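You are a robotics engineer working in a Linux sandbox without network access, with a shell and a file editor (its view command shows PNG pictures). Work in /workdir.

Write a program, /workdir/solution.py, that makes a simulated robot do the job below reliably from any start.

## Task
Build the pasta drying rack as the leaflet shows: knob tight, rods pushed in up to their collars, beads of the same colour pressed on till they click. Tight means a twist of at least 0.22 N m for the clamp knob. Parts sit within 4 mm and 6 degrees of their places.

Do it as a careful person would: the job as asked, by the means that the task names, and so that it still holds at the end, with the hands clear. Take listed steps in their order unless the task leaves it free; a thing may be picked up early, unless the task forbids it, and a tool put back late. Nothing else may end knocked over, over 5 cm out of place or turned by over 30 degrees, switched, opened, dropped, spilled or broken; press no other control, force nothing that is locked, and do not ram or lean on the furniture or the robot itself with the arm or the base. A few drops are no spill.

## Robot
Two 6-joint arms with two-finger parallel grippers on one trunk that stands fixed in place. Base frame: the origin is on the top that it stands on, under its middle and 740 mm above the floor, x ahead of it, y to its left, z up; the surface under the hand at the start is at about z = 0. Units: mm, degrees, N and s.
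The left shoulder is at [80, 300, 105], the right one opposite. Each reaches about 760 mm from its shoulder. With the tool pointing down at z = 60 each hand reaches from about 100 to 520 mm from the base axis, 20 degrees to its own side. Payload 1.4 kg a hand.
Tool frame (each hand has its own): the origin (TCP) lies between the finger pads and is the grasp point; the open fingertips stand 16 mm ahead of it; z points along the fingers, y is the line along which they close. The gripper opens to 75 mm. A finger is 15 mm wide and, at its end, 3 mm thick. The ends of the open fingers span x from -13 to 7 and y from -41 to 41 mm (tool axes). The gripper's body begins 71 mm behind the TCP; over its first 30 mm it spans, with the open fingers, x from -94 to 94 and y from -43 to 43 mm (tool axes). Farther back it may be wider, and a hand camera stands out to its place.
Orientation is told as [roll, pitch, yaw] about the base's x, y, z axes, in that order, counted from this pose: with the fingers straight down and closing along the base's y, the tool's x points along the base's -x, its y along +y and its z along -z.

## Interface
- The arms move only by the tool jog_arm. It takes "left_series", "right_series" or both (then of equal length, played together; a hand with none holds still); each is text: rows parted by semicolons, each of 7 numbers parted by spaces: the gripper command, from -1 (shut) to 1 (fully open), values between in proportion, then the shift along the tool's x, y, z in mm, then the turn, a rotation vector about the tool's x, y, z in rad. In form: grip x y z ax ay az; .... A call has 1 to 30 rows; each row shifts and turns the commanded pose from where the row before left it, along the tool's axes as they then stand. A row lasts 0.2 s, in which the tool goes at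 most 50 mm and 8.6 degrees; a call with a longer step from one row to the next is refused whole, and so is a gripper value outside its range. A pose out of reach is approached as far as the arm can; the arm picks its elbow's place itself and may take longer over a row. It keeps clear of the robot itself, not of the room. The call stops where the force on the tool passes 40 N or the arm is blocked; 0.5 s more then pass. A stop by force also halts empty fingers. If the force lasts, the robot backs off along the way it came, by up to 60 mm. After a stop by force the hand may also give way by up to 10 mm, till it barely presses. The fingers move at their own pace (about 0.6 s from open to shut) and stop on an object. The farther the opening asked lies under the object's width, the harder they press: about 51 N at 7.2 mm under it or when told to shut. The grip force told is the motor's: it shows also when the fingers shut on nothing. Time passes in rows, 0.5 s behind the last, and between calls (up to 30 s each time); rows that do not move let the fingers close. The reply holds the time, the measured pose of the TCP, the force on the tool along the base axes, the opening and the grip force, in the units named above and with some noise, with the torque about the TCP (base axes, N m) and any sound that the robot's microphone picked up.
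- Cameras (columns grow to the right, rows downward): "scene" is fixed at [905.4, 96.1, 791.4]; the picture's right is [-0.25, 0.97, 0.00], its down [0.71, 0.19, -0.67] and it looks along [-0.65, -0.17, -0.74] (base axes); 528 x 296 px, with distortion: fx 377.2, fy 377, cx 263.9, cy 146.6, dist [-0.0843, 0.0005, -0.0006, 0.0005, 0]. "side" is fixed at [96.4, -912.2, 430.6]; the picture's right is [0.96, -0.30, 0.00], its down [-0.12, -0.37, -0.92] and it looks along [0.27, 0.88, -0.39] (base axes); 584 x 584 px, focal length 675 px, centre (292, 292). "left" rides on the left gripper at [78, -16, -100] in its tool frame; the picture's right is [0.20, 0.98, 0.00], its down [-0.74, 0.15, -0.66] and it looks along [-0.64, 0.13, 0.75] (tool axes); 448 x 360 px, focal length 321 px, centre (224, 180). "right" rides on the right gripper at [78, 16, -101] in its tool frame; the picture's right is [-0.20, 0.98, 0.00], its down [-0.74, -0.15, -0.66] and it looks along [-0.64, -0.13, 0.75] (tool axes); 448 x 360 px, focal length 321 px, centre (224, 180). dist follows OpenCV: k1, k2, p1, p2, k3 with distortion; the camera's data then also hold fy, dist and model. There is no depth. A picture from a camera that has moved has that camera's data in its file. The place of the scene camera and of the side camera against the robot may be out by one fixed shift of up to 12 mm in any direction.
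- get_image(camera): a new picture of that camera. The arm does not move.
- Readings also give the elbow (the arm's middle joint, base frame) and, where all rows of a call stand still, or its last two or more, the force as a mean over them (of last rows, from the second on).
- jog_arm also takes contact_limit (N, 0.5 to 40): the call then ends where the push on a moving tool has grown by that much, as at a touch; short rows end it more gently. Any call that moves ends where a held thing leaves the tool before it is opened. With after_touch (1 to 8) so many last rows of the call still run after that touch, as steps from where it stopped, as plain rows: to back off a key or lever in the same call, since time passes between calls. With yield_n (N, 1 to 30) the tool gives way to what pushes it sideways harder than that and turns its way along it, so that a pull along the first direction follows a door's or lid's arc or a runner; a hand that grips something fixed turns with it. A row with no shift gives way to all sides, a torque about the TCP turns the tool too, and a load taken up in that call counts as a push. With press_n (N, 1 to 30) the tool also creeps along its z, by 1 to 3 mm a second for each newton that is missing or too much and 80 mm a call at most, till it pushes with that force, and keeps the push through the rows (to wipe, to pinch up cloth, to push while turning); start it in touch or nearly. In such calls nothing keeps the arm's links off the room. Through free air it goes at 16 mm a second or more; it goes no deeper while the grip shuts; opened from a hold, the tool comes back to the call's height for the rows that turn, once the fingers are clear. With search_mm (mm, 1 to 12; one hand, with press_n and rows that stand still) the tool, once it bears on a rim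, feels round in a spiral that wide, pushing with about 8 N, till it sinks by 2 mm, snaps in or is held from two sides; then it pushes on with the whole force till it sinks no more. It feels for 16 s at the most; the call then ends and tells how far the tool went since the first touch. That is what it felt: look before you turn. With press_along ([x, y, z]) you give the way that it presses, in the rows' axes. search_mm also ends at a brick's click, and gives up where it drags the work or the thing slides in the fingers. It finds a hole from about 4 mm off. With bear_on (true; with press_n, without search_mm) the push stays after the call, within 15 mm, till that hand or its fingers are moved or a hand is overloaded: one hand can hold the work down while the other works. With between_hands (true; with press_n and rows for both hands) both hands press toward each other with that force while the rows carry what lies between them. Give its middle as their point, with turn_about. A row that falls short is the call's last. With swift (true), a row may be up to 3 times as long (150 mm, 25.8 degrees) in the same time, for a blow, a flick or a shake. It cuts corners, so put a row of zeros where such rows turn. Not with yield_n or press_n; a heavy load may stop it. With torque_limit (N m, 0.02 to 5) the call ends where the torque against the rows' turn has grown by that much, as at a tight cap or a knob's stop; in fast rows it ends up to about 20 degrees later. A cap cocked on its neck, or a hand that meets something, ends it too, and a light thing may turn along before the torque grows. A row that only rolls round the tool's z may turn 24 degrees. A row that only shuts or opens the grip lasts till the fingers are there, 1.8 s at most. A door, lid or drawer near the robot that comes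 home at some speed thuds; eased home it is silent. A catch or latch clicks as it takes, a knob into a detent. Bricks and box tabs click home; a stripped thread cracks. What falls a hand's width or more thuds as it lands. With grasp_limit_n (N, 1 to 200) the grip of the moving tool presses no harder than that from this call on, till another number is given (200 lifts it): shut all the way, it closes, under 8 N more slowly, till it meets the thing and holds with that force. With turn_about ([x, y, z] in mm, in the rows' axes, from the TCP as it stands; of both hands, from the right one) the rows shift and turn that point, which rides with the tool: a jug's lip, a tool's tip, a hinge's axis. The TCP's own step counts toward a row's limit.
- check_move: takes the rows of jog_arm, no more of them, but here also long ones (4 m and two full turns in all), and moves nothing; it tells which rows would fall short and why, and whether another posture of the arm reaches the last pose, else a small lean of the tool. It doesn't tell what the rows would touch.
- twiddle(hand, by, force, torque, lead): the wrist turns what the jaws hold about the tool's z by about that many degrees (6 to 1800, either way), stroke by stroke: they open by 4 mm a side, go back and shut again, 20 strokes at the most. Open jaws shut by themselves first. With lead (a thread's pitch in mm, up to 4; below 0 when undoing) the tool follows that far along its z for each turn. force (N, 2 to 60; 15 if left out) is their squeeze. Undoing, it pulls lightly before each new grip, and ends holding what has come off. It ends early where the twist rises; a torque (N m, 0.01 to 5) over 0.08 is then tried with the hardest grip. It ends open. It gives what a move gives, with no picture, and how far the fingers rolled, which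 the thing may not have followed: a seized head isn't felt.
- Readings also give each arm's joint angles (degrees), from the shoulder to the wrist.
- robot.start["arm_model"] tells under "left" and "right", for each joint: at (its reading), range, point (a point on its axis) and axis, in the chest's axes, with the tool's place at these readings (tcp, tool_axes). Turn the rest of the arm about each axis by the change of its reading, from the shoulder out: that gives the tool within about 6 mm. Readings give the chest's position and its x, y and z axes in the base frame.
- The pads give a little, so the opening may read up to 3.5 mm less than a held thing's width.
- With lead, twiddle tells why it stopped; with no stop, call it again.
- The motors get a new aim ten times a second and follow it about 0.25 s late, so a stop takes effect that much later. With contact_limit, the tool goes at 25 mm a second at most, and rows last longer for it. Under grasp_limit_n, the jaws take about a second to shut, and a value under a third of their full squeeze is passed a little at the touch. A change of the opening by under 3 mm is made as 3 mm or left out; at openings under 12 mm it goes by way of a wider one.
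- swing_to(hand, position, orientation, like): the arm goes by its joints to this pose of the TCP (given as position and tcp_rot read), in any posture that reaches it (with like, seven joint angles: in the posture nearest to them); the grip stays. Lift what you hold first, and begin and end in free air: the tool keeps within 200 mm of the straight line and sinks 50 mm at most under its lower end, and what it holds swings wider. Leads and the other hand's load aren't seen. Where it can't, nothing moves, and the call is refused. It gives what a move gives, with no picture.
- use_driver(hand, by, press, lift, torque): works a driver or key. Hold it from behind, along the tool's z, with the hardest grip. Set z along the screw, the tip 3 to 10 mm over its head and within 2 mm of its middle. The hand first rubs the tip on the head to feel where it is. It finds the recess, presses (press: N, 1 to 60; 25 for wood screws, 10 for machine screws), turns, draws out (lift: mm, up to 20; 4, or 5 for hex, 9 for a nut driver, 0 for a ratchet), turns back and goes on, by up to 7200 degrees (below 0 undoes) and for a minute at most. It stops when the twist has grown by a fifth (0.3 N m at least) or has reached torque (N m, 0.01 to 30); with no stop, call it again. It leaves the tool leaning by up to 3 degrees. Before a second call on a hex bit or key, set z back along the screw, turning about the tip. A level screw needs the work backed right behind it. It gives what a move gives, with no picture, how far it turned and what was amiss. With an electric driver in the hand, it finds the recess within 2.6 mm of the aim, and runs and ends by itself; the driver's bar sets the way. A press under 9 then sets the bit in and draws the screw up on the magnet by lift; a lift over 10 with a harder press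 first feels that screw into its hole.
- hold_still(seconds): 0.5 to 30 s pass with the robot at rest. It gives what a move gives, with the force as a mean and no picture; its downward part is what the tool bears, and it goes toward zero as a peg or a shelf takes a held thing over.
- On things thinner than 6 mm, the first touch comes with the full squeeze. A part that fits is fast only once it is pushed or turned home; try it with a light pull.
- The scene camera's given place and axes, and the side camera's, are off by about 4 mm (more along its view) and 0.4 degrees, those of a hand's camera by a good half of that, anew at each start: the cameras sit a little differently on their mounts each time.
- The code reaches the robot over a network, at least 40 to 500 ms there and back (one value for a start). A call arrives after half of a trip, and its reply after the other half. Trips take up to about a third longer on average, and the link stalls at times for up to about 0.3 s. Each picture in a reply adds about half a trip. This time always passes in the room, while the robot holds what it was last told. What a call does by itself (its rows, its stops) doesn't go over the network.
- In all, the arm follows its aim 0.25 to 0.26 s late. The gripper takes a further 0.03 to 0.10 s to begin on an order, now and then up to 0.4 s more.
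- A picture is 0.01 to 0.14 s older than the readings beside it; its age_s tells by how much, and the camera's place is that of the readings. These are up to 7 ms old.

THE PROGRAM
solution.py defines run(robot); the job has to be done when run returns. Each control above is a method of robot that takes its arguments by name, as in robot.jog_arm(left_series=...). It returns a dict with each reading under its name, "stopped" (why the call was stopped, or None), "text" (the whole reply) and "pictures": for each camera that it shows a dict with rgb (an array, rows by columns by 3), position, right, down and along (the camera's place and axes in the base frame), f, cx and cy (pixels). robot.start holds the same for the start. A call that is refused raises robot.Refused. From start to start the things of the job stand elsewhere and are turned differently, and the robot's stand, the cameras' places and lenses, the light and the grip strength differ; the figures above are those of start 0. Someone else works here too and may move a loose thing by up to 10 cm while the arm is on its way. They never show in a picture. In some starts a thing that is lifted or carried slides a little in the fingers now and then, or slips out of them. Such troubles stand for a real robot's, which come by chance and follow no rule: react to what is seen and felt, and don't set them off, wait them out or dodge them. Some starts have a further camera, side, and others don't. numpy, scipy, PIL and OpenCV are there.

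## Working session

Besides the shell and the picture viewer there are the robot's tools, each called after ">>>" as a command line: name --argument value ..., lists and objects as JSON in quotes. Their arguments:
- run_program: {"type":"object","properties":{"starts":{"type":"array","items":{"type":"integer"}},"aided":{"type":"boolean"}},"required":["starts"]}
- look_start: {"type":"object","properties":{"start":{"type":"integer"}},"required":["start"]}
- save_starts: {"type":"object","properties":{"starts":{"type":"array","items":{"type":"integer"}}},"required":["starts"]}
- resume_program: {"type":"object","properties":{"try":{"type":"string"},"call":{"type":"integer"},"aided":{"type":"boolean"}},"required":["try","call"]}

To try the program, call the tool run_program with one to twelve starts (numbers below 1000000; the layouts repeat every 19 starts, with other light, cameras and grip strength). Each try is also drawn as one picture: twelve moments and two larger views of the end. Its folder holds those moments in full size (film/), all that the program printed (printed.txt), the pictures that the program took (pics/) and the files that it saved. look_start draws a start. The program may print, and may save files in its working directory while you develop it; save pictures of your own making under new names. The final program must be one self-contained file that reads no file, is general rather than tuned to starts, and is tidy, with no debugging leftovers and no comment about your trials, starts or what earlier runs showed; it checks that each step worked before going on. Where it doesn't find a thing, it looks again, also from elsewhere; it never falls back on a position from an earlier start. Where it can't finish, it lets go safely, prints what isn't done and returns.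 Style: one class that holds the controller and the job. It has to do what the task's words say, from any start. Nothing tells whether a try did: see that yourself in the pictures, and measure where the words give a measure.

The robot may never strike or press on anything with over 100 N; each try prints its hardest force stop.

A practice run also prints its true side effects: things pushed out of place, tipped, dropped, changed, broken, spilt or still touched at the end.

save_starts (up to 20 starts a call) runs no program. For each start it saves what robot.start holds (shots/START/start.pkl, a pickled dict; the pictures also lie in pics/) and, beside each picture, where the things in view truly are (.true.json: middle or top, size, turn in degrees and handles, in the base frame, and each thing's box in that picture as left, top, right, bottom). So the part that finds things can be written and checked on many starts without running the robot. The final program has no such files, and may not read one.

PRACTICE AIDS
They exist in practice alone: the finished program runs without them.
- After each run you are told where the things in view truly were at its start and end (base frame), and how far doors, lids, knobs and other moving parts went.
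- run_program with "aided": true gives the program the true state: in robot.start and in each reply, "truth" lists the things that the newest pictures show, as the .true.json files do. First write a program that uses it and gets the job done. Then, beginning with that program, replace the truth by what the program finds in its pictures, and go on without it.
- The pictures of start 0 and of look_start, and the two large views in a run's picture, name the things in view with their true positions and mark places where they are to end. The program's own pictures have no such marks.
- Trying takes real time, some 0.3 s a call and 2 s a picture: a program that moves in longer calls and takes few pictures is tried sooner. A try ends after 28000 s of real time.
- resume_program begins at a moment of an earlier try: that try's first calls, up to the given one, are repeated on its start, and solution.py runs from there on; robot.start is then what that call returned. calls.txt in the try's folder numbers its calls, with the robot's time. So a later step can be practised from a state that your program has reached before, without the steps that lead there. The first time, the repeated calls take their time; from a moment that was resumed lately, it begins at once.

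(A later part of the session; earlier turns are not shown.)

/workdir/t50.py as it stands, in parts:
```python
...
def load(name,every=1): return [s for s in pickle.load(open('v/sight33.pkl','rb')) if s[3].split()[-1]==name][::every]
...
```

>>> run_program --starts '[138,139,140,143,144,145,146,148,150,151,153,154]'

```text
start 138: the program ran to its end; ended at 1050 s after 605 calls; force stops 0; side effects: none; picture: runs/042_start138/film.png
truly, at the start (base frame, mm): pasta rack base middle [312.0, -37.0, 15.0], turned -83.0 degrees; pasta rack post middle [413.0, 276.0, 95.0], turned -90.0 degrees; pasta rack beam middle [332.0, 112.0, 29.0], turned -90.0 degrees; clamp disc middle [358.0, 276.0, 22.0], turned -90.0 degrees; red drying rod middle [316.0, -284.0, 29.0], turned 2.0 degrees; yellow drying rod middle [366.0, -283.0, 29.0], turned 2.0 degrees; green drying rod middle [416.0, -281.0, 29.0], turned 2.0 degrees; blue drying rod middle [266.0, -286.0, 29.0], turned 2.0 degrees; clamp knob middle [349.0, 204.0, 31.0], turned -55.0 degrees; red end bead middle [248.0, 202.0, 26.0], turned 159.0 degrees; yellow end bead middle [303.0, 202.0, 26.0], turned 159.0 degrees; green end bead middle [248.0, 277.0, 26.0], turned 159.0 degrees; blue end bead middle [303.0, 277.0, 26.0], turned 159.0 degrees; rod holder middle [340.0, -284.0, 15.0], turned -88.0 degrees; pasta rack parts holder middle [332.0, 192.0, 9.0], turned -90.0 degrees; pasta drying rack leaflet middle [565.0, -40.0, 133.0], turned -90.0 degrees
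truly, at the end (base frame, mm): pasta rack base middle [312.0, -36.0, 15.0], turned -83.0 degrees; pasta rack post middle [312.0, -36.0, 99.0], turned -84.0 degrees; pasta rack beam middle [312.0, -36.0, 151.0], turned -85.0 degrees; clamp disc middle [312.0, -36.0, 170.0], turned -154.0 degrees; red drying rod middle [225.0, -44.0, 150.0], turned -175.0 degrees; yellow drying rod middle [271.0, -40.0, 150.0], turned 6.0 degrees; green drying rod middle [355.0, -33.0, 150.0], turned 5.0 degrees; blue drying rod middle [400.0, -30.0, 150.0], turned -177.0 degrees; clamp knob middle [312.0, -36.0, 191.0], turned -171.0 degrees; red end bead middle [214.0, 75.0, 150.0], turned 171.0 degrees; yellow end bead middle [259.0, 78.0, 150.0], turned 7.0 degrees; green end bead middle [345.0, 85.0, 150.0], turned 8.0 degrees; blue end bead middle [393.0, 89.0, 150.0], turned -179.0 degrees; rod holder middle [341.0, -284.0, 15.0], turned -88.0 degrees; pasta rack parts holder middle [332.0, 192.0, 9.0], turned -90.0 degrees; pasta drying rack leaflet middle [565.0, -40.0, 133.0], turned -90.0 degrees

start 139: the program ran to its end; ended at 1235 s after 643 calls; force stops 0; side effects: none; picture: runs/042_start139/film.png
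truly, at the start (base frame, mm): pasta rack base middle [387.0, -1.0, 15.0], turned -93.0 degrees; pasta rack post middle [452.0, 331.0, 95.0], turned -86.0 degrees; pasta rack beam middle [385.0, 160.0, 29.0], turned -86.0 degrees; clamp disc middle [491.0, 264.0, 22.0], turned 158.0 degrees; red drying rod middle [369.0, -305.0, 29.0], turned -3.0 degrees; yellow drying rod middle [419.0, -308.0, 29.0], turned -3.0 degrees; green drying rod middle [469.0, -311.0, 29.0], turned -3.0 degrees; blue drying rod middle [319.0, -302.0, 29.0], turned -3.0 degrees; clamp knob middle [396.0, 239.0, 31.0], turned -30.0 degrees; red end bead middle [293.0, 244.0, 26.0], turned 164.0 degrees; yellow end bead middle [348.0, 248.0, 26.0], turned 164.0 degrees; green end bead middle [288.0, 318.0, 26.0], turned 164.0 degrees; blue end bead middle [342.0, 322.0, 26.0], turned 164.0 degrees; rod holder middle [393.0, -306.0, 15.0], turned -93.0 degrees; pasta rack parts holder middle [379.0, 240.0, 9.0], turned -86.0 degrees; pasta drying rack leaflet middle [617.0, -1.0, 133.0], turned -91.0 degrees
truly, at the end (base frame, mm): pasta rack base middle [387.0, 0.0, 15.0], turned -93.0 degrees; pasta rack post middle [387.0, -1.0, 99.0], turned -94.0 degrees; pasta rack beam middle [387.0, 0.0, 151.0], turned -95.0 degrees; clamp disc middle [387.0, 0.0, 170.0], turned 99.0 degrees; red drying rod middle [300.0, 7.0, 150.0], turned -5.0 degrees; yellow drying rod middle [345.0, 3.0, 150.0], turned -4.0 degrees; green drying rod middle [429.0, -5.0, 150.0], turned -5.0 degrees; blue drying rod middle [475.0, -9.0, 150.0], turned 174.0 degrees; clamp knob middle [387.0, -1.0, 191.0], turned -143.0 degrees; red end bead middle [310.0, 126.0, 150.0], turned -4.0 degrees; yellow end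 bead middle [355.0, 122.0, 150.0], turned -4.0 degrees; green end bead middle [439.0, 114.0, 150.0], turned 175.0 degrees; blue end bead middle [487.0, 109.0, 150.0], turned 174.0 degrees; rod holder middle [394.0, -306.0, 15.0], turned -93.0 degrees; pasta rack parts holder middle [379.0, 240.0, 9.0], turned -86.0 degrees

start 140: the program ran to its end; ended at 1261 s after 694 calls; force stops 0; side effects: none; picture: runs/042_start140/film.png
truly, at the start (base frame, mm): pasta rack base middle [365.0, 19.0, 15.0], turned -96.0 degrees; pasta rack post middle [460.0, 330.0, 95.0], turned -89.0 degrees; pasta rack beam middle [384.0, 164.0, 29.0], turned -89.0 degrees; clamp disc middle [405.0, 329.0, 22.0], turned -89.0 degrees; red drying rod middle [373.0, -308.0, 29.0], turned -1.0 degrees; yellow drying rod middle [423.0, -308.0, 29.0], turned -1.0 degrees; green drying rod middle [473.0, -309.0, 29.0], turned -1.0 degrees; blue drying rod middle [323.0, -307.0, 29.0], turned -1.0 degrees; clamp knob middle [449.0, 236.0, 31.0], turned 77.0 degrees; red end bead middle [297.0, 252.0, 26.0], turned 161.0 degrees; yellow end bead middle [352.0, 253.0, 26.0], turned 161.0 degrees; green end bead middle [295.0, 327.0, 26.0], turned 161.0 degrees; blue end bead middle [350.0, 328.0, 26.0], turned 161.0 degrees; rod holder middle [398.0, -308.0, 15.0], turned -91.0 degrees; pasta rack parts holder middle [382.0, 244.0, 9.0], turned -89.0 degrees; pasta drying rack leaflet middle [615.0, 10.0, 133.0], turned -90.0 degrees
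truly, at the end (base frame, mm): pasta rack base middle [365.0, 19.0, 15.0], turned -96.0 degrees; pasta rack post middle [365.0, 19.0, 99.0], turned -97.0 degrees; pasta rack beam middle [365.0, 19.0, 151.0], turned -98.0 degrees; clamp disc middle [365.0, 19.0, 170.0], turned -150.0 degrees; red drying rod middle [277.0, 31.0, 150.0], turned -8.0 degrees; yellow drying rod middle [324.0, 25.0, 150.0], turned -8.0 degrees; green drying rod middle [407.0, 13.0, 150.0], turned -7.0 degrees; blue drying rod middle [452.0, 6.0, 150.0], turned -9.0 degrees; clamp knob middle [365.0, 19.0, 191.0], turned -38.0 degrees; red end bead middle [294.0, 149.0, 150.0], turned 172.0 degrees; yellow end bead middle [341.0, 143.0, 150.0], turned 172.0 degrees; green end bead middle [422.0, 131.0, 150.0], turned 172.0 degrees; blue end bead middle [471.0, 124.0, 150.0], turned 171.0 degrees; rod holder middle [398.0, -308.0, 15.0], turned -91.0 degrees; pasta rack parts holder middle [382.0, 244.0, 9.0], turned -89.0 degrees

start 143: the program ran to its end; ended at 1162 s after 612 calls; force stops 0; side effects: none; picture: runs/042_start143/film.png
truly, at the start (base frame, mm): pasta rack base middle [278.0, 11.0, 15.0], turned -81.0 degrees; pasta rack post middle [407.0, 335.0, 95.0], turned -87.0 degrees; pasta rack beam middle [337.0, 165.0, 29.0], turned -87.0 degrees; clamp disc middle [352.0, 331.0, 22.0], turned -87.0 degrees; red drying rod middle [299.0, -261.0, 29.0], turned 11.0 degrees; yellow drying rod middle [348.0, -252.0, 29.0], turned 11.0 degrees; green drying rod middle [397.0, -243.0, 29.0], turned 11.0 degrees; blue drying rod middle [250.0, -271.0, 29.0], turned 11.0 degrees; clamp knob middle [382.0, 228.0, 31.0], turned -102.0 degrees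; red end bead middle [247.0, 250.0, 26.0], turned 163.0 degrees; yellow end bead middle [301.0, 253.0, 26.0], turned 163.0 degrees; green end bead middle [242.0, 325.0, 26.0], turned 163.0 degrees; blue end bead middle [297.0, 328.0, 26.0], turned 163.0 degrees; pasta rack parts holder middle [332.0, 245.0, 9.0], turned -87.0 degrees; rod holder middle [323.0, -257.0, 15.0], turned -79.0 degrees; pasta drying rack leaflet middle [565.0, 10.0, 133.0], turned -90.0 degrees
truly, at the end (base frame, mm): pasta rack base middle [278.0, 11.0, 15.0], turned -82.0 degrees; pasta rack post middle [278.0, 11.0, 99.0], turned -82.0 degrees; pasta rack beam middle [278.0, 11.0, 151.0], turned -83.0 degrees; clamp disc middle [278.0, 10.0, 170.0], turned -149.0 degrees; red drying rod middle [190.0, -1.0, 150.0], turned 8.0 degrees; yellow drying rod middle [236.0, 5.0, 150.0], turned 7.0 degrees; green drying rod middle [319.0, 16.0, 150.0], turned 7.0 degrees; blue drying rod middle [365.0, 21.0, 150.0], turned 7.0 degrees; clamp knob middle [278.0, 11.0, 191.0], turned 144.0 degrees; red end bead middle [175.0, 118.0, 150.0], turned 8.0 degrees; yellow end bead middle [221.0, 123.0, 150.0], turned 8.0 degrees; green end bead middle [304.0, 134.0, 150.0], turned 8.0 degrees; blue end bead middle [350.0, 140.0, 150.0], turned 8.0 degrees; rod holder middle [323.0, -257.0, 15.0], turned -79.0 degrees; pasta rack parts holder middle [332.0, 245.0, 9.0], turned -87.0 degrees

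start 144: the program ran to its end; ended at 1244 s after 671 calls; force stops 0; side effects: none; picture: runs/042_start144/film.png
truly, at the start (base frame, mm): pasta rack base middle [370.0, -91.0, 15.0], turned -85.0 degrees; pasta rack post middle [452.0, 232.0, 95.0], turned -91.0 degrees; pasta rack beam middle [371.0, 67.0, 29.0], turned -90.0 degrees; clamp disc middle [397.0, 232.0, 22.0], turned -90.0 degrees; red drying rod middle [369.0, -388.0, 29.0], turned -3.0 degrees; yellow drying rod middle [419.0, -390.0, 29.0], turned -3.0 degrees; green drying rod middle [469.0, -392.0, 29.0], turned -3.0 degrees; blue drying rod middle [319.0, -385.0, 29.0], turned -3.0 degrees; clamp knob middle [389.0, 142.0, 31.0], turned 39.0 degrees; red end bead middle [286.0, 158.0, 26.0], turned 159.0 degrees; yellow end bead middle [341.0, 158.0, 26.0], turned 159.0 degrees; green end bead middle [287.0, 233.0, 26.0], turned 159.0 degrees; blue end bead middle [342.0, 233.0, 26.0], turned 159.0 degrees; pasta rack parts holder middle [371.0, 147.0, 9.0], turned -90.0 degrees; rod holder middle [393.0, -389.0, 15.0], turned -93.0 degrees; pasta drying rack leaflet middle [615.0, -90.0, 133.0], turned -90.0 degrees
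truly, at the end (base frame, mm): pasta rack base middle [370.0, -91.0, 15.0], turned -85.0 degrees; pasta rack post middle [370.0, -91.0, 99.0], turned -86.0 degrees; pasta rack beam middle [370.0, -91.0, 151.0], turned -88.0 degrees; clamp disc middle [371.0, -91.0, 170.0], turned -140.0 degrees; red drying rod middle [282.0, -95.0, 150.0], turned 4.0 degrees; yellow drying rod middle [329.0, -93.0, 150.0], turned -178.0 degrees; green drying rod middle [412.0, -89.0, 150.0], turned 3.0 degrees; blue drying rod middle [458.0, -87.0, 150.0], turned -179.0 degrees; clamp knob middle [370.0, -91.0, 191.0], turned -67.0 degrees; red end bead middle [275.0, 24.0, 150.0], turned -178.0 degrees; yellow end bead middle [324.0, 26.0, 150.0], turned 4.0 degrees; green end bead middle [407.0, 30.0, 150.0], turned -178.0 degrees; blue end bead middle [456.0, 32.0, 150.0], turned 180.0 degrees; rod holder middle [396.0, -389.0, 15.0], turned -92.0 degrees; pasta rack parts holder middle [371.0, 147.0, 9.0], turned -90.0 degrees; pasta drying rack leaflet middle [615.0, -90.0, 133.0], turned -90.0 degrees
Trouble: the green bead is not where it was

start 145: the program ran to its end; ended at 1085 s after 623 calls; force stops 0; side effects: none; picture: runs/042_start145/film.png
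truly, at the start (base frame, mm): pasta rack base middle [348.0, -32.0, 15.0], turned -86.0 degrees; pasta rack post middle [475.0, 280.0, 95.0], turned -90.0 degrees; pasta rack beam middle [395.0, 115.0, 29.0], turned -90.0 degrees; clamp disc middle [417.0, 291.0, 22.0], turned 14.0 degrees; red drying rod middle [359.0, -285.0, 29.0], turned 4.0 degrees; yellow drying rod middle [409.0, -281.0, 29.0], turned 4.0 degrees; green drying rod middle [459.0, -278.0, 29.0], turned 4.0 degrees; blue drying rod middle [309.0, -288.0, 29.0], turned 4.0 degrees; clamp knob middle [468.0, 179.0, 31.0], turned 144.0 degrees; red end bead middle [310.0, 205.0, 26.0], turned 160.0 degrees; yellow end bead middle [365.0, 205.0, 26.0], turned 160.0 degrees; green end bead middle [310.0, 280.0, 26.0], turned 160.0 degrees; blue end bead middle [365.0, 280.0, 26.0], turned 160.0 degrees; rod holder middle [383.0, -283.0, 15.0], turned -86.0 degrees; pasta rack parts holder middle [395.0, 195.0, 9.0], turned -90.0 degrees; pasta drying rack leaflet middle [615.0, -40.0, 133.0], turned -90.0 degrees
truly, at the end (base frame, mm): pasta rack base middle [348.0, -32.0, 15.0], turned -86.0 degrees; pasta rack post middle [348.0, -32.0, 99.0], turned -87.0 degrees; pasta rack beam middle [348.0, -32.0, 151.0], turned -88.0 degrees; clamp disc middle [349.0, -32.0, 170.0], turned -51.0 degrees; red drying rod middle [261.0, -35.0, 150.0], turned 3.0 degrees; yellow drying rod middle [307.0, -34.0, 150.0], turned -178.0 degrees; green drying rod middle [390.0, -31.0, 150.0], turned 2.0 degrees; blue drying rod middle [436.0, -29.0, 150.0], turned -178.0 degrees; clamp knob middle [348.0, -32.0, 191.0], turned 39.0 degrees; red end bead middle [255.0, 84.0, 150.0], turned 172.0 degrees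; yellow end bead middle [303.0, 85.0, 150.0], turned -179.0 degrees; green end bead middle [386.0, 88.0, 150.0], turned -179.0 degrees; blue end bead middle [432.0, 90.0, 150.0], turned -179.0 degrees; rod holder middle [384.0, -283.0, 15.0], turned -86.0 degrees; pasta rack parts holder middle [395.0, 195.0, 9.0], turned -90.0 degrees

start 146: the program ran to its end; ended at 1410 s after 656 calls; force stops 0; side effects: none; picture: runs/042_start146/film.png
truly, at the start (base frame, mm): pasta rack base middle [305.0, -79.0, 15.0], turned -90.0 degrees; pasta rack post middle [418.0, 250.0, 95.0], turned -88.0 degrees; pasta rack beam middle [266.0, 73.0, 29.0], turned -99.0 degrees; clamp disc middle [417.0, 85.0, 22.0], turned 97.0 degrees; red drying rod middle [308.0, -393.0, 29.0], turned -9.0 degrees; yellow drying rod middle [357.0, -401.0, 29.0], turned -9.0 degrees; green drying rod middle [407.0, -409.0, 29.0], turned -9.0 degrees; blue drying rod middle [259.0, -385.0, 29.0], turned -9.0 degrees; clamp knob middle [423.0, 159.0, 31.0], turned -71.0 degrees; red end bead middle [255.0, 170.0, 26.0], turned 162.0 degrees; yellow end bead middle [310.0, 171.0, 26.0], turned 162.0 degrees; green end bead middle [253.0, 245.0, 26.0], turned 162.0 degrees; blue end bead middle [308.0, 246.0, 26.0], turned 162.0 degrees; rod holder middle [332.0, -397.0, 15.0], turned -99.0 degrees; pasta rack parts holder middle [340.0, 162.0, 9.0], turned -88.0 degrees; pasta drying rack leaflet middle [565.0, -90.0, 133.0], turned -90.0 degrees
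truly, at the end (base frame, mm): pasta rack base middle [305.0, -78.0, 15.0], turned -90.0 degrees; pasta rack post middle [304.0, -78.0, 99.0], turned -91.0 degrees; pasta rack beam middle [305.0, -78.0, 151.0], turned -93.0 degrees; clamp disc middle [305.0, -78.0, 170.0], turned 56.0 degrees; red drying rod middle [216.0, -75.0, 150.0], turned 177.0 degrees; yellow drying rod middle [262.0, -77.0, 150.0], turned -2.0 degrees; green drying rod middle [346.0, -80.0, 150.0], turned -3.0 degrees; blue drying rod middle [392.0, -83.0, 150.0], turned 176.0 degrees; clamp knob middle [304.0, -78.0, 191.0], turned 166.0 degrees; red end bead middle [222.0, 44.0, 150.0], turned 176.0 degrees; yellow end bead middle [268.0, 42.0, 150.0], turned -2.0 degrees; green end bead middle [352.0, 39.0, 150.0], turned -2.0 degrees; blue end bead middle [401.0, 36.0, 150.0], turned -2.0 degrees; rod holder middle [332.0, -397.0, 15.0], turned -99.0 degrees; pasta rack parts holder middle [340.0, 162.0, 9.0], turned -88.0 degrees; pasta drying rack leaflet middle [565.0, -90.0, 133.0], turned -90.0 degrees
Trouble: the beam is not where it was

start 148: the program ran to its end; ended at 1139 s after 628 calls; force stops 0; side effects: none; picture: runs/042_start148/film.png
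truly, at the start (base frame, mm): pasta rack base middle [273.0, -34.0, 15.0], turned 104.0 degrees; pasta rack post middle [475.0, 280.0, 95.0], turned -90.0 degrees; pasta rack beam middle [395.0, 115.0, 29.0], turned -90.0 degrees; clamp disc middle [431.0, 216.0, 22.0], turned 147.0 degrees; red drying rod middle [354.0, -315.0, 29.0], turned 5.0 degrees; yellow drying rod middle [404.0, -311.0, 29.0], turned 5.0 degrees; green drying rod middle [454.0, -307.0, 29.0], turned 5.0 degrees; blue drying rod middle [305.0, -319.0, 29.0], turned 5.0 degrees; clamp knob middle [504.0, 207.0, 31.0], turned 156.0 degrees; red end bead middle [310.0, 205.0, 26.0], turned 160.0 degrees; yellow end bead middle [365.0, 205.0, 26.0], turned 160.0 degrees; green end bead middle [310.0, 280.0, 26.0], turned 160.0 degrees; blue end bead middle [365.0, 280.0, 26.0], turned 160.0 degrees; rod holder middle [379.0, -313.0, 15.0], turned -85.0 degrees; pasta rack parts holder middle [395.0, 195.0, 9.0], turned -90.0 degrees; pasta drying rack leaflet middle [615.0, -40.0, 133.0], turned -90.0 degrees
truly, at the end (base frame, mm): pasta rack base middle [273.0, -34.0, 15.0], turned 104.0 degrees; pasta rack post middle [273.0, -34.0, 99.0], turned -77.0 degrees; pasta rack beam middle [273.0, -34.0, 151.0], turned -78.0 degrees; clamp disc middle [273.0, -33.0, 170.0], turned 91.0 degrees; red drying rod middle [187.0, -52.0, 150.0], turned 13.0 degrees; yellow drying rod middle [232.0, -43.0, 150.0], turned 12.0 degrees; green drying rod middle [314.0, -25.0, 150.0], turned 12.0 degrees; blue drying rod middle [360.0, -16.0, 150.0], turned -169.0 degrees; clamp knob middle [273.0, -34.0, 191.0], turned 32.0 degrees; red end bead middle [161.0, 64.0, 150.0], turned 15.0 degrees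; yellow end bead middle [207.0, 74.0, 150.0], turned 13.0 degrees; green end bead middle [290.0, 91.0, 150.0], turned 13.0 degrees; blue end bead middle [337.0, 101.0, 150.0], turned 15.0 degrees; rod holder middle [379.0, -313.0, 15.0], turned -85.0 degrees; pasta rack parts holder middle [395.0, 195.0, 9.0], turned -90.0 degrees

start 150: the program ran to its end; ended at 1191 s after 630 calls; force stops 0; side effects: none; picture: runs/042_start150/film.png
truly, at the start (base frame, mm): pasta rack base middle [284.0, 12.0, 15.0], turned -87.0 degrees; pasta rack post middle [375.0, 330.0, 95.0], turned -90.0 degrees; pasta rack beam middle [295.0, 165.0, 29.0], turned -90.0 degrees; clamp disc middle [320.0, 330.0, 22.0], turned -90.0 degrees; red drying rod middle [273.0, -260.0, 29.0], turned 0.0 degrees; yellow drying rod middle [323.0, -260.0, 29.0], turned 0.0 degrees; green drying rod middle [373.0, -260.0, 29.0], turned 0.0 degrees; blue drying rod middle [223.0, -260.0, 29.0], turned 0.0 degrees; clamp knob middle [336.0, 255.0, 31.0], turned 18.0 degrees; red end bead middle [210.0, 255.0, 26.0], turned 160.0 degrees; yellow end bead middle [265.0, 255.0, 26.0], turned 160.0 degrees; green end bead middle [210.0, 330.0, 26.0], turned 160.0 degrees; blue end bead middle [265.0, 330.0, 26.0], turned 160.0 degrees; pasta rack parts holder middle [295.0, 245.0, 9.0], turned -90.0 degrees; rod holder middle [297.0, -260.0, 15.0], turned -90.0 degrees; pasta drying rack leaflet middle [515.0, 10.0, 133.0], turned -90.0 degrees
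truly, at the end (base frame, mm): pasta rack base middle [284.0, 12.0, 15.0], turned -87.0 degrees; pasta rack post middle [284.0, 12.0, 99.0], turned -87.0 degrees; pasta rack beam middle [284.0, 12.0, 151.0], turned -89.0 degrees; clamp disc middle [284.0, 12.0, 170.0], turned -157.0 degrees; red drying rod middle [196.0, 10.0, 150.0], turned 2.0 degrees; yellow drying rod middle [243.0, 11.0, 150.0], turned 2.0 degrees; green drying rod middle [326.0, 13.0, 150.0], turned 2.0 degrees; blue drying rod middle [372.0, 14.0, 150.0], turned 1.0 degrees; clamp knob middle [284.0, 12.0, 191.0], turned -102.0 degrees; red end bead middle [193.0, 129.0, 150.0], turned 4.0 degrees; yellow end bead middle [240.0, 130.0, 150.0], turned 5.0 degrees; green end bead middle [322.0, 132.0, 150.0], turned 3.0 degrees; blue end bead middle [371.0, 133.0, 150.0], turned 1.0 degrees; rod holder middle [298.0, -260.0, 15.0], turned -90.0 degrees; pasta rack parts holder middle [295.0, 245.0, 9.0], turned -90.0 degrees; pasta drying rack leaflet middle [515.0, 10.0, 133.0], turned -90.0 degrees

start 151: the program ran to its end; ended at 1179 s after 614 calls; force stops 0; side effects: none; picture: runs/042_start151/film.png
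truly, at the start (base frame, mm): pasta rack base middle [284.0, -92.0, 15.0], turned 76.0 degrees; pasta rack post middle [454.0, 239.0, 95.0], turned -87.0 degrees; pasta rack beam middle [384.0, 70.0, 29.0], turned -87.0 degrees; clamp disc middle [400.0, 236.0, 22.0], turned -87.0 degrees; red drying rod middle [354.0, -380.0, 29.0], turned 0.0 degrees; yellow drying rod middle [404.0, -380.0, 29.0], turned 0.0 degrees; green drying rod middle [454.0, -380.0, 29.0], turned 0.0 degrees; blue drying rod middle [304.0, -380.0, 29.0], turned 0.0 degrees; clamp knob middle [456.0, 182.0, 31.0], turned -176.0 degrees; red end bead middle [294.0, 155.0, 26.0], turned 163.0 degrees; yellow end bead middle [349.0, 158.0, 26.0], turned 163.0 degrees; green end bead middle [290.0, 230.0, 26.0], turned 163.0 degrees; blue end bead middle [345.0, 233.0, 26.0], turned 163.0 degrees; pasta rack parts holder middle [379.0, 150.0, 9.0], turned -87.0 degrees; rod holder middle [379.0, -380.0, 15.0], turned -90.0 degrees; pasta drying rack leaflet middle [615.0, -90.0, 133.0], turned -90.0 degrees
truly, at the end (base frame, mm): pasta rack base middle [295.0, -84.0, 15.0], turned 81.0 degrees; pasta rack post middle [294.0, -84.0, 99.0], turned -99.0 degrees; pasta rack beam middle [295.0, -84.0, 151.0], turned -100.0 degrees; clamp disc middle [295.0, -83.0, 170.0], turned -137.0 degrees; red drying rod middle [208.0, -68.0, 150.0], turned -10.0 degrees; yellow drying rod middle [253.0, -77.0, 150.0], turned 170.0 degrees; green drying rod middle [336.0, -92.0, 150.0], turned -11.0 degrees; blue drying rod middle [381.0, -101.0, 150.0], turned 170.0 degrees; clamp knob middle [294.0, -84.0, 191.0], turned 69.0 degrees; red end bead middle [230.0, 49.0, 150.0], turned -10.0 degrees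; yellow end bead middle [273.0, 41.0, 150.0], turned -6.0 degrees; green end bead middle [359.0, 25.0, 150.0], turned -9.0 degrees; blue end bead middle [402.0, 16.0, 150.0], turned 158.0 degrees; rod holder middle [379.0, -380.0, 15.0], turned -90.0 degrees; pasta rack parts holder middle [379.0, 150.0, 9.0], turned -87.0 degrees; pasta drying rack leaflet middle [615.0, -90.0, 133.0], turned -90.0 degrees

start 153: the program ran to its end; ended at 1079 s after 602 calls; force stops 0; side effects: none; picture: runs/042_start153/film.png
truly, at the start (base frame, mm): pasta rack base middle [310.0, -75.0, 15.0], turned -105.0 degrees; pasta rack post middle [459.0, 247.0, 95.0], turned -90.0 degrees; pasta rack beam middle [379.0, 83.0, 29.0], turned -90.0 degrees; clamp disc middle [404.0, 247.0, 22.0], turned -90.0 degrees; red drying rod middle [354.0, -341.0, 29.0], turned 1.0 degrees; yellow drying rod middle [404.0, -341.0, 29.0], turned 1.0 degrees; green drying rod middle [454.0, -340.0, 29.0], turned 1.0 degrees; blue drying rod middle [304.0, -342.0, 29.0], turned 1.0 degrees; clamp knob middle [469.0, 172.0, 31.0], turned -70.0 degrees; red end bead middle [294.0, 173.0, 26.0], turned 159.0 degrees; yellow end bead middle [349.0, 173.0, 26.0], turned 159.0 degrees; green end bead middle [294.0, 248.0, 26.0], turned 159.0 degrees; blue end bead middle [349.0, 248.0, 26.0], turned 159.0 degrees; rod holder middle [378.0, -341.0, 15.0], turned -89.0 degrees; pasta rack parts holder middle [379.0, 163.0, 9.0], turned -90.0 degrees; pasta drying rack leaflet middle [615.0, -90.0, 133.0], turned -90.0 degrees
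truly, at the end (base frame, mm): pasta rack base middle [310.0, -75.0, 15.0], turned -105.0 degrees; pasta rack post middle [310.0, -75.0, 99.0], turned -106.0 degrees; pasta rack beam middle [310.0, -75.0, 151.0], turned -107.0 degrees; clamp disc middle [310.0, -74.0, 170.0], turned -142.0 degrees; red drying rod middle [226.0, -50.0, 150.0], turned 163.0 degrees; yellow drying rod middle [270.0, -63.0, 150.0], turned 163.0 degrees; green drying rod middle [350.0, -87.0, 150.0], turned -16.0 degrees; blue drying rod middle [395.0, -101.0, 150.0], turned -18.0 degrees; clamp knob middle [310.0, -75.0, 191.0], turned 168.0 degrees; red end bead middle [260.0, 64.0, 150.0], turned -15.0 degrees; yellow end bead middle [305.0, 51.0, 150.0], turned -14.0 degrees; green end bead middle [383.0, 27.0, 150.0], turned 164.0 degrees; blue end bead middle [432.0, 13.0, 150.0], turned 162.0 degrees; rod holder middle [380.0, -341.0, 15.0], turned -89.0 degrees; pasta rack parts holder middle [379.0, 163.0, 9.0], turned -90.0 degrees; pasta drying rack leaflet middle [615.0, -90.0, 133.0], turned -90.0 degrees

start 154: the program ran to its end; ended at 1330 s after 687 calls; force stops 0; side effects: none; picture: runs/042_start154/film.png
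truly, at the start (base frame, mm): pasta rack base middle [220.0, -96.0, 15.0], turned -91.0 degrees; pasta rack post middle [406.0, 244.0, 95.0], turned -91.0 degrees; pasta rack beam middle [322.0, 81.0, 29.0], turned -91.0 degrees; clamp disc middle [351.0, 245.0, 22.0], turned -91.0 degrees; red drying rod middle [297.0, -368.0, 29.0], turned 8.0 degrees; yellow drying rod middle [347.0, -361.0, 29.0], turned 8.0 degrees; green drying rod middle [396.0, -354.0, 29.0], turned 8.0 degrees; blue drying rod middle [248.0, -375.0, 29.0], turned 8.0 degrees; clamp knob middle [346.0, 151.0, 31.0], turned -2.0 degrees; red end bead middle [239.0, 173.0, 26.0], turned 158.0 degrees; yellow end bead middle [294.0, 171.0, 26.0], turned 158.0 degrees; green end bead middle [241.0, 248.0, 26.0], turned 158.0 degrees; blue end bead middle [296.0, 246.0, 26.0], turned 158.0 degrees; pasta rack parts holder middle [324.0, 161.0, 9.0], turned -91.0 degrees; rod holder middle [321.0, -365.0, 15.0], turned -82.0 degrees; pasta drying rack leaflet middle [561.0, -96.0, 133.0], turned -90.0 degrees
truly, at the end (base frame, mm): pasta rack base middle [263.0, -71.0, 15.0], turned -93.0 degrees; pasta rack post middle [263.0, -71.0, 99.0], turned -94.0 degrees; pasta rack beam middle [263.0, -71.0, 151.0], turned -95.0 degrees; clamp disc middle [263.0, -71.0, 170.0], turned -143.0 degrees; red drying rod middle [175.0, -63.0, 150.0], turned 175.0 degrees; yellow drying rod middle [221.0, -68.0, 150.0], turned 175.0 degrees; green drying rod middle [305.0, -75.0, 150.0], turned -5.0 degrees; blue drying rod middle [350.0, -79.0, 150.0], turned 174.0 degrees; clamp knob middle [263.0, -71.0, 191.0], turned -112.0 degrees; red end bead middle [186.0, 55.0, 150.0], turned 174.0 degrees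; yellow end bead middle [231.0, 51.0, 150.0], turned -1.0 degrees; green end bead middle [316.0, 44.0, 150.0], turned -3.0 degrees; blue end bead middle [363.0, 40.0, 150.0], turned 1.0 degrees; rod holder middle [322.0, -365.0, 15.0], turned -82.0 degrees; pasta rack parts holder middle [324.0, 161.0, 9.0], turned -91.0 degrees; pasta drying rack leaflet middle [561.0, -96.0, 133.0], turned -90.0 degrees
```

```bash
cd /workdir && cat > chk42.py <<'E'
import numpy as np
D={138:((312,-36,-85),[(225,-44),(271,-40),(355,-33),(400,-30)],[(214,75),(259,78),(345,85),(393,89)]),
139:((387,0,-95),[(300,7),(345,3),(429,-5),(475,-9)],[(310,126),(355,122),(439,114),(487,109)]),
140:((365,19,-98),[(277,31),(324,25),(407,13),(452,6)],[(294,149),(341,143),(422,131),(471,124)]),
143:((278,11,-83),[(190,-1),(236,5),(319,16),(365,21)],[(175,118),(221,123),(304,134),(350,140)]),
144:((370,-91,-88),[(282,-95),(329,-93),(412,-89),(458,-87)],[(275,24),(324,26),(407,30),(456,32)]),
145:((348,-32,-88),[(261,-35),(307,-34),(390,-31),(436,-29)],[(255,84),(303,85),(386,88),(432,90)]),
146:((305,-78,-93),[(216,-75),(262,-77),(346,-80),(392,-83)],[(222,44),(268,42),(352,39),(401,36)]),
148:((273,-34,-78),[(187,-52),(232,-43),(314,-25),(360,-16)],[(161,64),(207,74),(290,91),(337,101)]),
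150:((284,12,-89),[(196,10),(243,11),(326,13),(372,14)],[(193,129),(240,130),(322,132),(371,133)]),
151:((295,-84,-100),[(208,-68),(253,-77),(336,-92),(381,-101)],[(230,49),(273,41),(359,25),(402,16)]),
153:((310,-75,-107),[(226,-50),(270,-63),(350,-87),(395,-101)],[(260,64),(305,51),(383,27),(432,13)]),
154:((263,-71,-95),[(175,-63),(221,-68),(305,-75),(350,-79)],[(186,55),(231,51),(316,44),(363,40)])}
for s,(b,r,e) in D.items():
    a=np.radians(b[2]+90); R=np.array([[np.cos(a),np.sin(a)],[-np.sin(a),np.cos(a)]])
    rl=(np.array(r)-b[:2])@R.T; el=(np.array(e)-b[:2])@R.T
    print(s,'rod max off %.1f'%np.linalg.norm(rl-np.c_[[-88,-42,42,88],[0]*4],axis=1).max(),'bead-rod',np.round(np.linalg.norm(np.array(e)-r,axis=1),1),'bead side',np.round(el[:,0]-[-88,-42,42,88],1))
E
python3 chk42.py
```

```text
138 rod max off 1.7 bead-rod [119.5 118.6 118.4 119.2] bead side [ 0.  -0.9  1.4  3.6]
139 rod max off 1.4 bead-rod [119.4 119.4 119.4 118.6] bead side [ 0.3 -0.5 -0.1  2.1]
140 rod max off 0.9 bead-rod [119.2 119.2 118.9 119.5] bead side [-0.4  1.  -1.1  2.4]
143 rod max off 1.4 bead-rod [119.9 118.9 118.9 119.9] bead side [-1.2 -0.9 -1.2 -0.8]
144 rod max off 1.1 bead-rod [119.2 119.1 119.1 119. ] bead side [-2.9  0.1 -0.8  2.2]
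145 rod max off 1.1 bead-rod [119.2 119.1 119.1 119.1] bead side [-0.9  1.1  0.2  0.2]
146 rod max off 2.0 bead-rod [119.2 119.2 119.2 119.3] bead side [-1.3 -1.2 -1.2  1.9]
148 rod max off 1.0 bead-rod [118.9 119.6 118.5 119.2] bead side [-1.2 -0.1  0.6  2.7]
150 rod max off 1.0 bead-rod [119.  119.  119.1 119. ] bead side [-0.9  0.1 -1.9  1.1]
151 rod max off 1.8 bead-rod [119.1 119.7 119.2 118.9] bead side [ 0.9 -1.4  2.1  0. ]
153 rod max off 0.9 bead-rod [119.  119.3 118.7 119.9] bead side [-0.5  0.4 -2.   2.9]
154 rod max off 0.7 bead-rod [118.5 119.4 119.5 119.7] bead side [ 0.3 -0.5  0.8  1.9]
```

```bash
cd /workdir && cat src/a_geom.py | head -150
```

```text
"""Builds the pasta drying rack: post, beam, disc, knob, four rods and four beads."""
import re
from functools import lru_cache
from itertools import compress, groupby, islice, product
from types import SimpleNamespace

import cv2
import numpy as np
from scipy.linalg import block_diag
from scipy.sparse.csgraph import dijkstra
from scipy.spatial import ConvexHull
from scipy.spatial.transform import Rotation

X, Y, Z = np.eye(3)
TOOL_DOWN = np.diag([-1.0, 1.0, -1.0])
PAINTS = ("any", "tray", "wood", "brown", "dark", "paper", "red", "yellow", "green", "blue")


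def need(condition, complaint):
    """Ends the present attempt at a step unless the condition holds."""
    if not condition:
        raise RuntimeError(complaint)


# ---------------------------------------------------------------- poses (4 x 4, mm)

def unit(v):
    v = np.asarray(v, float)
    return v / np.maximum(np.linalg.norm(v, axis=-1, keepdims=True), 1e-12)


def rot(vector):
    """Rotation matrix of a rotation vector in radians."""
    return cv2.Rodrigues(np.asarray(vector, float))[0]


def spin(axis, degrees):
    return rot(unit(axis) * np.radians(degrees))


def rotvec(R):
    if R.trace() < -0.9:
        return Rotation.from_matrix(R).as_rotvec()
    skew = np.array([R[2, 1] - R[1, 2], R[0, 2] - R[2, 0], R[1, 0] - R[0, 1]])
    return unit(skew) * np.arctan2(np.sqrt(skew @ skew), R.trace() - 1)


def angle(a, b):
    return np.degrees(np.arccos(np.clip(unit(a) @ unit(b), -1, 1)))


def wrap(degrees, period=360.0):
    return (degrees + period / 2) % period - period / 2


def align(a, b):
    """The least rotation that takes direction a to direction b."""
    return spin(np.cross(a, b), angle(a, b))


def pose(p=(0, 0, 0), R=None):
    T = np.eye(4)
    T[:3, 3] = p
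    if R is not None:
        T[:3, :3] = R
    return T


def flat(x, y, z, yaw):
    return pose((x, y, z), spin(Z, yaw))


def yaw_of(T):
    return np.degrees(np.arctan2(T[1, 0], T[0, 0]))


def inv(T):
    return pose(-T[:3, :3].T @ T[:3, 3], T[:3, :3].T)


def apply(T, points):
    return np.asarray(points, float) @ T[:3, :3].T + T[:3, 3]


def nudge(T, step):
    """T shifted and turned along its own axes."""
    return T @ pose(step[:3], rot(step[3:]))


def offset(A, B):
    """The step for which nudge(A, step) is B."""
    D = inv(A) @ B
    return np.r_[D[:3, 3], rotvec(D[:3, :3])]


def adjoint(T):
    """Turns a small step along T's own axes into the same motion told in the base frame."""
    A = block_diag(T[:3, :3], T[:3, :3])
    A[:3, 3:] = np.cross(T[:3, 3], T[:3, :3].T).T
    return A


def doubt(shift, turn):
    """Covariance of a step from its standard deviations in mm and in degrees."""
    return np.diag(np.r_[np.ones(3) * shift, np.radians(np.ones(3) * turn)] ** 2)


def level_doubt(T, shift, turn):
    """The same for a thing at T, with the deviations told along the base frame's axes."""
    axes = adjoint(pose(R=T[:3, :3].T))
    return axes @ doubt(shift, turn) @ axes.T


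def surprise(step, spread):
    return step @ np.linalg.solve(spread, step)


def size_of(step):
    """A step's length in mm and its turn in degrees."""
    return np.array([np.linalg.norm(step[:3]), np.degrees(np.linalg.norm(step[3:]))])


def shifted(T, v):
    return pose(v) @ T


def turned(T, R, pivot):
    """T turned by R about a point of the base frame."""
    return pose(pivot - R @ pivot, R) @ T


def slid(T, goal):
    """T slid and turned on its level till it is nearest to the goal."""
    return pose((*goal[:2, 3], T[2, 3]), rot(rotvec(goal[:3, :3] @ T[:3, :3].T) * Z) @ T[:3, :3])


def blend(A, B, share):
    step = rotvec(A[:3, :3].T @ B[:3, :3]) * share
    return pose(A[:3, 3] + share * (B[:3, 3] - A[:3, 3]), A[:3, :3] @ rot(step))


def heading(yaw, lean, roll=0.0):
    """Tool axes with the fingers leaning from straight down toward the compass direction yaw."""
    return spin(Z, yaw) @ spin(Y, -lean) @ spin(X, roll) @ TOOL_DOWN


# ---------------------------------------------------------------- shapes

def new_shape(paint="any", guard=0.0, leeway=0.3, bored=False):
    """Convex solids (as planes) with a cloud of their surface points, sharp edges and round surfaces.
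```

View /workdir/start0/pics/000_scene.png

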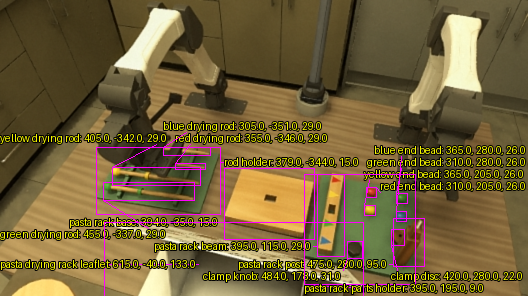

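```bash
cd /workdir && ls start0/pics shots | head -40; ls shots/0 shots/0/pics; python3 -c "
import json,glob
f=glob.glob('shots/0/pics/*scene*.true.json')[0]
d=json.load(open(f))
print(type(d), list(d)[:5] if isinstance(d,dict) else len(d))
print(json.dumps(d)[:1500])
"; ls runs/042_start138/film
```

```text
shots:
0
1
10
11
12
13
14
15
16
17
18
2
3
4
5
6
7
8
9

start0/pics:
000_left.json
000_left.png
000_right.json
000_right.png
000_scene.json
000_scene.png
000_side.json
000_side.png
shots/0:
pics
start.pkl

shots/0/pics:
000_left.json
000_left.png
000_left.true.json
000_right.json
000_right.png
000_right.true.json
000_scene.json
000_scene.png
000_scene.true.json
000_side.json
000_side.png
000_side.true.json
<class 'dict'> ['time_s', 'things']
{"time_s": 0.0, "things": [{"name": "pasta rack base", "centre": [394.0, -35.0, 15.0], "size": [150.0, 190.0, 30.0], "yaw": 1.0, "tilt": 0, "foot_top_z": [0.0, 31.0], "box": [224, 168, 314, 239]}, {"name": "pasta rack post", "centre": [475.0, 280.0, 95.0], "size": [26.0, 36.0, 181.0], "yaw": -90.0, "tilt": 0, "foot_top_z": [4.0, 185.0], "box": [393, 218, 424, 266]}, {"name": "pasta rack beam", "centre": [395.0, 115.0, 29.0], "size": [30.0, 216.0, 26.0], "yaw": -90.0, "tilt": 0, "foot_top_z": [16.0, 42.0], "box": [317, 174, 344, 256]}, {"name": "clamp disc", "centre": [420.0, 280.0, 22.0], "size": [38.0, 36.0, 12.0], "yaw": -90.0, "tilt": 0, "foot_top_z": [16.0, 28.0], "box": [391, 229, 404, 245]}, {"name": "red drying rod", "centre": [355.0, -346.0, 29.0], "size": [22.0, 22.0, 240.0], "yaw": 5.0, "tilt": 90, "foot_top_z": [16.0, 42.0], "box": [175, 163, 205, 169]}, {"name": "yellow drying rod", "centre": [405.0, -342.0, 29.0], "size": [22.0, 22.0, 240.0], "yaw": 5.0, "tilt": 90, "foot_top_z": [16.0, 42.0], "box": [112, 167, 200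, 185]}, {"name": "green drying rod", "centre": [455.0, -337.0, 29.0], "size": [22.0, 22.0, 240.0], "yaw": 5.0, "tilt": 90, "foot_top_z": [16.0, 42.0], "box": [103, 182, 194, 200]}, {"name": "blue drying rod", "centre": [305.0, -351.0, 29.0], "size": [22.0, 22.0, 240.0], "yaw": 5.0, "tilt": 90, "foot_top_z": [16.0, 42.0], "box": [163, 147, 210, 155]}, {"name": "clamp knob", "centre": [484.0, 178.0, 31.0], "size": [34.0, 34.0, 30.0], "yaw": 113.0, "tilt"
00_0s.png
01_21s.png
02_85s.png
03_131s.png
04_189s.png
05_267s.png
06_338s.png
07_468s.png
08_647s.png
09_842s.png
10_939s.png
11_1050s.png
```

```bash
cd /workdir && grep -n "slip\|need(" src/e_see.py src/f_move.py src/g_find.py | cut -c1-170; for s in 041_start199 041_start147 041_start160 041_start132 041_start137 042_start144 042_start146; do echo $s $(ls runs/$s/pics | wc -l); done; head -5 runs/042_start146/calls.txt; ls runs/042_start146/pics | head; cat runs/042_start146/pics/$(ls runs/042_start146/pics | grep json | sed -n 20p) | head -c 600
```

```text
src/e_see.py:331:        need(False, f"the {name} is the other way round")
src/f_move.py:151:        need(False, f"the {name} slipped out of the fingers")
src/f_move.py:271:        need(False, f"the {hand} hand found no way back")
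src/g_find.py:62:            need(names, "neither the base nor the tray shows in the overview")
src/g_find.py:126:        need(any(self.look_for(name, spot) for spot in spots), f"the {name} is nowhere to be seen")
041_start199 374
041_start147 376
041_start160 374
041_start132 346
041_start137 354
042_start144 364
042_start146 374
1 0.5 s get_image
2 3.4 s jog_arm
3 5.8 s jog_arm
4 8.5 s jog_arm
5 10.8 s jog_arm
000_left.json
000_left.png
000_right.json
000_right.png
000_scene.json
000_scene.png
000_side.json
000_side.png
001_scene.json
001_scene.png
{"position": [272.0, 230.0, 208.2], "right": [-0.2042, 0.9773, -0.0559], "down": [0.2895, 0.1148, 0.9503], "along": [0.9352, 0.1779, -0.3063], "f": 321.4, "cx": 224.0, "cy": 180.0, "age_s": 0.029}
```

```bash
cd /workdir && cat src/g_find.py
```

```text
    # ------------------------------------------------------------ finding the things

    def lookout(self, hand, turn):
        """A posture high up and near the arm's foot, turned toward the other arm."""
        arm = self.arms[hand]
        turn *= -np.sign(arm.foot[1])
        return solve_joints(arm, pose(arm.foot + spin(Z, turn) @ (190, 0, 205), heading(turn, 11)))

    def scene_shot(self):
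        """A picture of the fixed camera, and the bodies of the arms in it."""
        return (self.robot.get_image(camera="scene")["pictures"]["scene"],
                [body for hand, arm in self.arms.items() for body in self.bodies(hand, arm.q)])

    def overview(self, shots):
        view = new_view(patched(shots))
        view.camera, view.hand, view.bodies = "scene camera", None, []
        return view

    def look_round(self):
        """Lifts the hands and turns them over the table. Gives the fixed camera's view and each hand's views."""
        shots, views = [self.scene_shot()], {hand: [] for hand in HANDS}
        for hand, arm in self.arms.items():
            if arm.reading[2, 3] < 190:
                self.move(hand, pose((*arm.reading[:2, 3], 230), heading(0, 28)), 30)
            self.swing(hand, [arm.q, self.lookout(hand, -25)])
        for hand, arm in self.arms.items():
            for turn in (58, 30, 0):
                self.swing(hand, [arm.q, self.lookout(hand, turn - abs(self.swerve) / 3)])
                views[hand].append(self.picture(hand))
                if turn == 58:
                    shots.append(self.scene_shot())
        return self.overview(shots), views

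    def survey(self):
        """Finds the trays, the leaflet and the parts, and learns the arms' errors on the way.

        Till the post is found, the hands keep clear of the tray's pocket for it."""
        overview, views = self.look_round()
        self.take_bearings(overview, views)
        self.locate("tray")
        self.put("post", "tray", pose(TRAY_POCKET), doubt(0, 0))
        self.things["post"].lost = True
        self.locate("holder")
        self.locate("base")
        rods = self.views_of("right", self.place("holder"), ((None, 5, 0, 0), (50, 15, 0, 0), (-35, 15, 0, 0)))
        parts = self.views_of("left", self.place("tray"), ((None, 5, -30, 0), (-50, 15, 0, -40), (20, 15, 40, 0)))
        self.find_parts(rods, parts, [overview, *views["left"]])

    def views_of(self, hand, T, ways):
        views = []
        for toward, lean, x, y in ways:
            if self.go_see(hand, apply(T, (x, y, 20)), 285, toward, lean, 140):
                views.append(self.picture(hand))
        return views

    def take_bearings(self, overview, views):
        for name in ("base", "tray", "holder"):
            self.find([overview], name, *REGIONS[name])
        for hand in HANDS:
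            names = [name for name in ("base", "tray") if self.known(name)]
            need(names, "neither the base nor the tray shows in the overview")
            for view in views[hand]:
                self.track(self.recall(view), hand + " fingers")
            tilt = pose(R=search_tilt(views[hand], [self.body(name) for name in names]))
            guesses = [{name: inv(view.T @ tilt) @ self.place(name) for name in names} for view in views[hand]]
            for view, guess in zip(views[hand], guesses):
                for name in names:
                    self.track(self.recall(view), name, view.T @ guess[name], 0.6)
        both = views["left"] + views["right"]
        for name, region in REGIONS.items():
            if not self.known(name):
                self.find(both, name, *region)

    def find_parts(self, rods, parts, afar):
        holder = self.place("holder")
        in_holder = new_rest(RESTS["rod"][0].T[2, 3], yaw_of(holder) + np.array([-3, 0, 3]))
        for colour in HOLES:
            self.find(rods, colour + " rod", holder[:3, 3], 100, [HOLDER_TOP], [in_holder])
        self.confirm(rods, "holder")
        for name in ("beam", *(colour + " bead" for colour in HOLES), "disc", "knob"):
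            self.find(parts, name, self.place("tray")[:3, 3], 140, [TRAY_TOP])
        self.confirm(parts, "tray")
        if not self.find([*parts, *afar[1:]], "post", self.place("post")[:3, 3], 6, [TRAY_TOP]):
            self.find([*parts, *afar], "post", self.place("tray")[:3, 3], 130, [TRAY_TOP])

    def confirm(self, views, name):
        """Improves a stand's estimate by near views, and searches them anew if most of them disagree with it."""
        seen = [self.track(self.recall(view), name) for view in views]
        if seen.count(False) > seen.count(True):
            self.find(views, name, self.place(name)[:3, 3], 50)

    def search_at(self, views, name, spot, reach):
        """Searches views for a thing that lies near a spot in any way."""
        levels = {level for step in grid(*[(-reach, 0, reach)] * 2, 0) for level in self.ground(spot + step, name)}
        rests = rests_of(name)
        if name == "base" and self.things[name].local is not None:
            rests = [new_rest(0, yaw_of(self.place(name)) + np.arange(-80, 90, 10), level=0)]
        return self.find(views, name, spot, reach, sorted(levels | {0}), rests)

    def look_for(self, name, spot):
        """Searches round a spot of the table, with the nearest free hand that can see it."""
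        def effort(hand):
            return bool(self.arms[hand].held), np.linalg.norm(self.arms[hand].foot - spot)

        for hand in sorted(HANDS, key=effort):
            self.make_room(hand)
            if self.go_see(hand, spot + 20 * Z, 320, None, 5, 130):
                views = [self.behold(hand)]
                found = self.search_at(views, name, spot, 150)
                return found and (name not in SEATS or self.look_closer(hand, views, name))
        return False

    def locate(self, name):
        """Searches for a thing whose place isn't known: where it was last, and from there on over the whole table."""
        if self.known(name):
            return
        start = name if self.things[name].local is not None else "tray" if self.known("tray") else "right"
        last = self.place(start)[:3, 3] * (1, 1, 0)
        if name == "base" and self.fitted:
            for hand in set(HANDS) - set(self.holdings().values()):
                self.park(hand)
            if self.search_at([self.overview([self.scene_shot()])], name, last, 130):
                return
        spots = [last, *nearest_first(grid(range(150, 620, 150), range(-450, 451, 150), 0), last)]
        need(any(self.look_for(name, spot) for spot in spots), f"the {name} is nowhere to be seen")

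    def look_closer(self, hand, views, name):
        """Makes sure of a part that has just been found, and of how it lies, from another side."""
        thing, first = self.things[name], self.place(name)
        middle = apply(first, thing.shape.centre)
        if self.go_see(hand, middle, 190 + thing.shape.radius, bearing(self.arms[hand], middle) + 35, 15, 125):
            thing.lost = True
            return self.search_at([*views, self.behold(hand)], name, first[:3, 3], 30)
        return True
```

```bash
cd /workdir && cat > m42.py <<'E'
import glob,cv2,numpy as np
rows=[]
for r in "041_start137 042_start146 041_start147 041_start132 041_start160 042_start144".split():
    fs=sorted(glob.glob(f'runs/{r}/film/*.png'))
    idx=[1,2,3,4,5] if r[-3:] in('137','146','147','132') else [1,6,8,9,10]
    ims=[]
    for i in idx:
        im=cv2.imread(fs[i]); h,w=im.shape[:2]
        im=im[int(h*.35):, int(w*.35):int(w*.95)]
        im=cv2.resize(im,(300,180),interpolation=cv2.INTER_AREA)
        cv2.putText(im,r[-3:]+' '+fs[i].split('_')[-1][:-4],(3,14),0,0.5,(255,255,255),1)
        ims.append(im)
    rows.append(np.hstack(ims))
cv2.imwrite('v/a.png',np.vstack(rows))
E
python3 m42.py
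```

```text
(no output)
```

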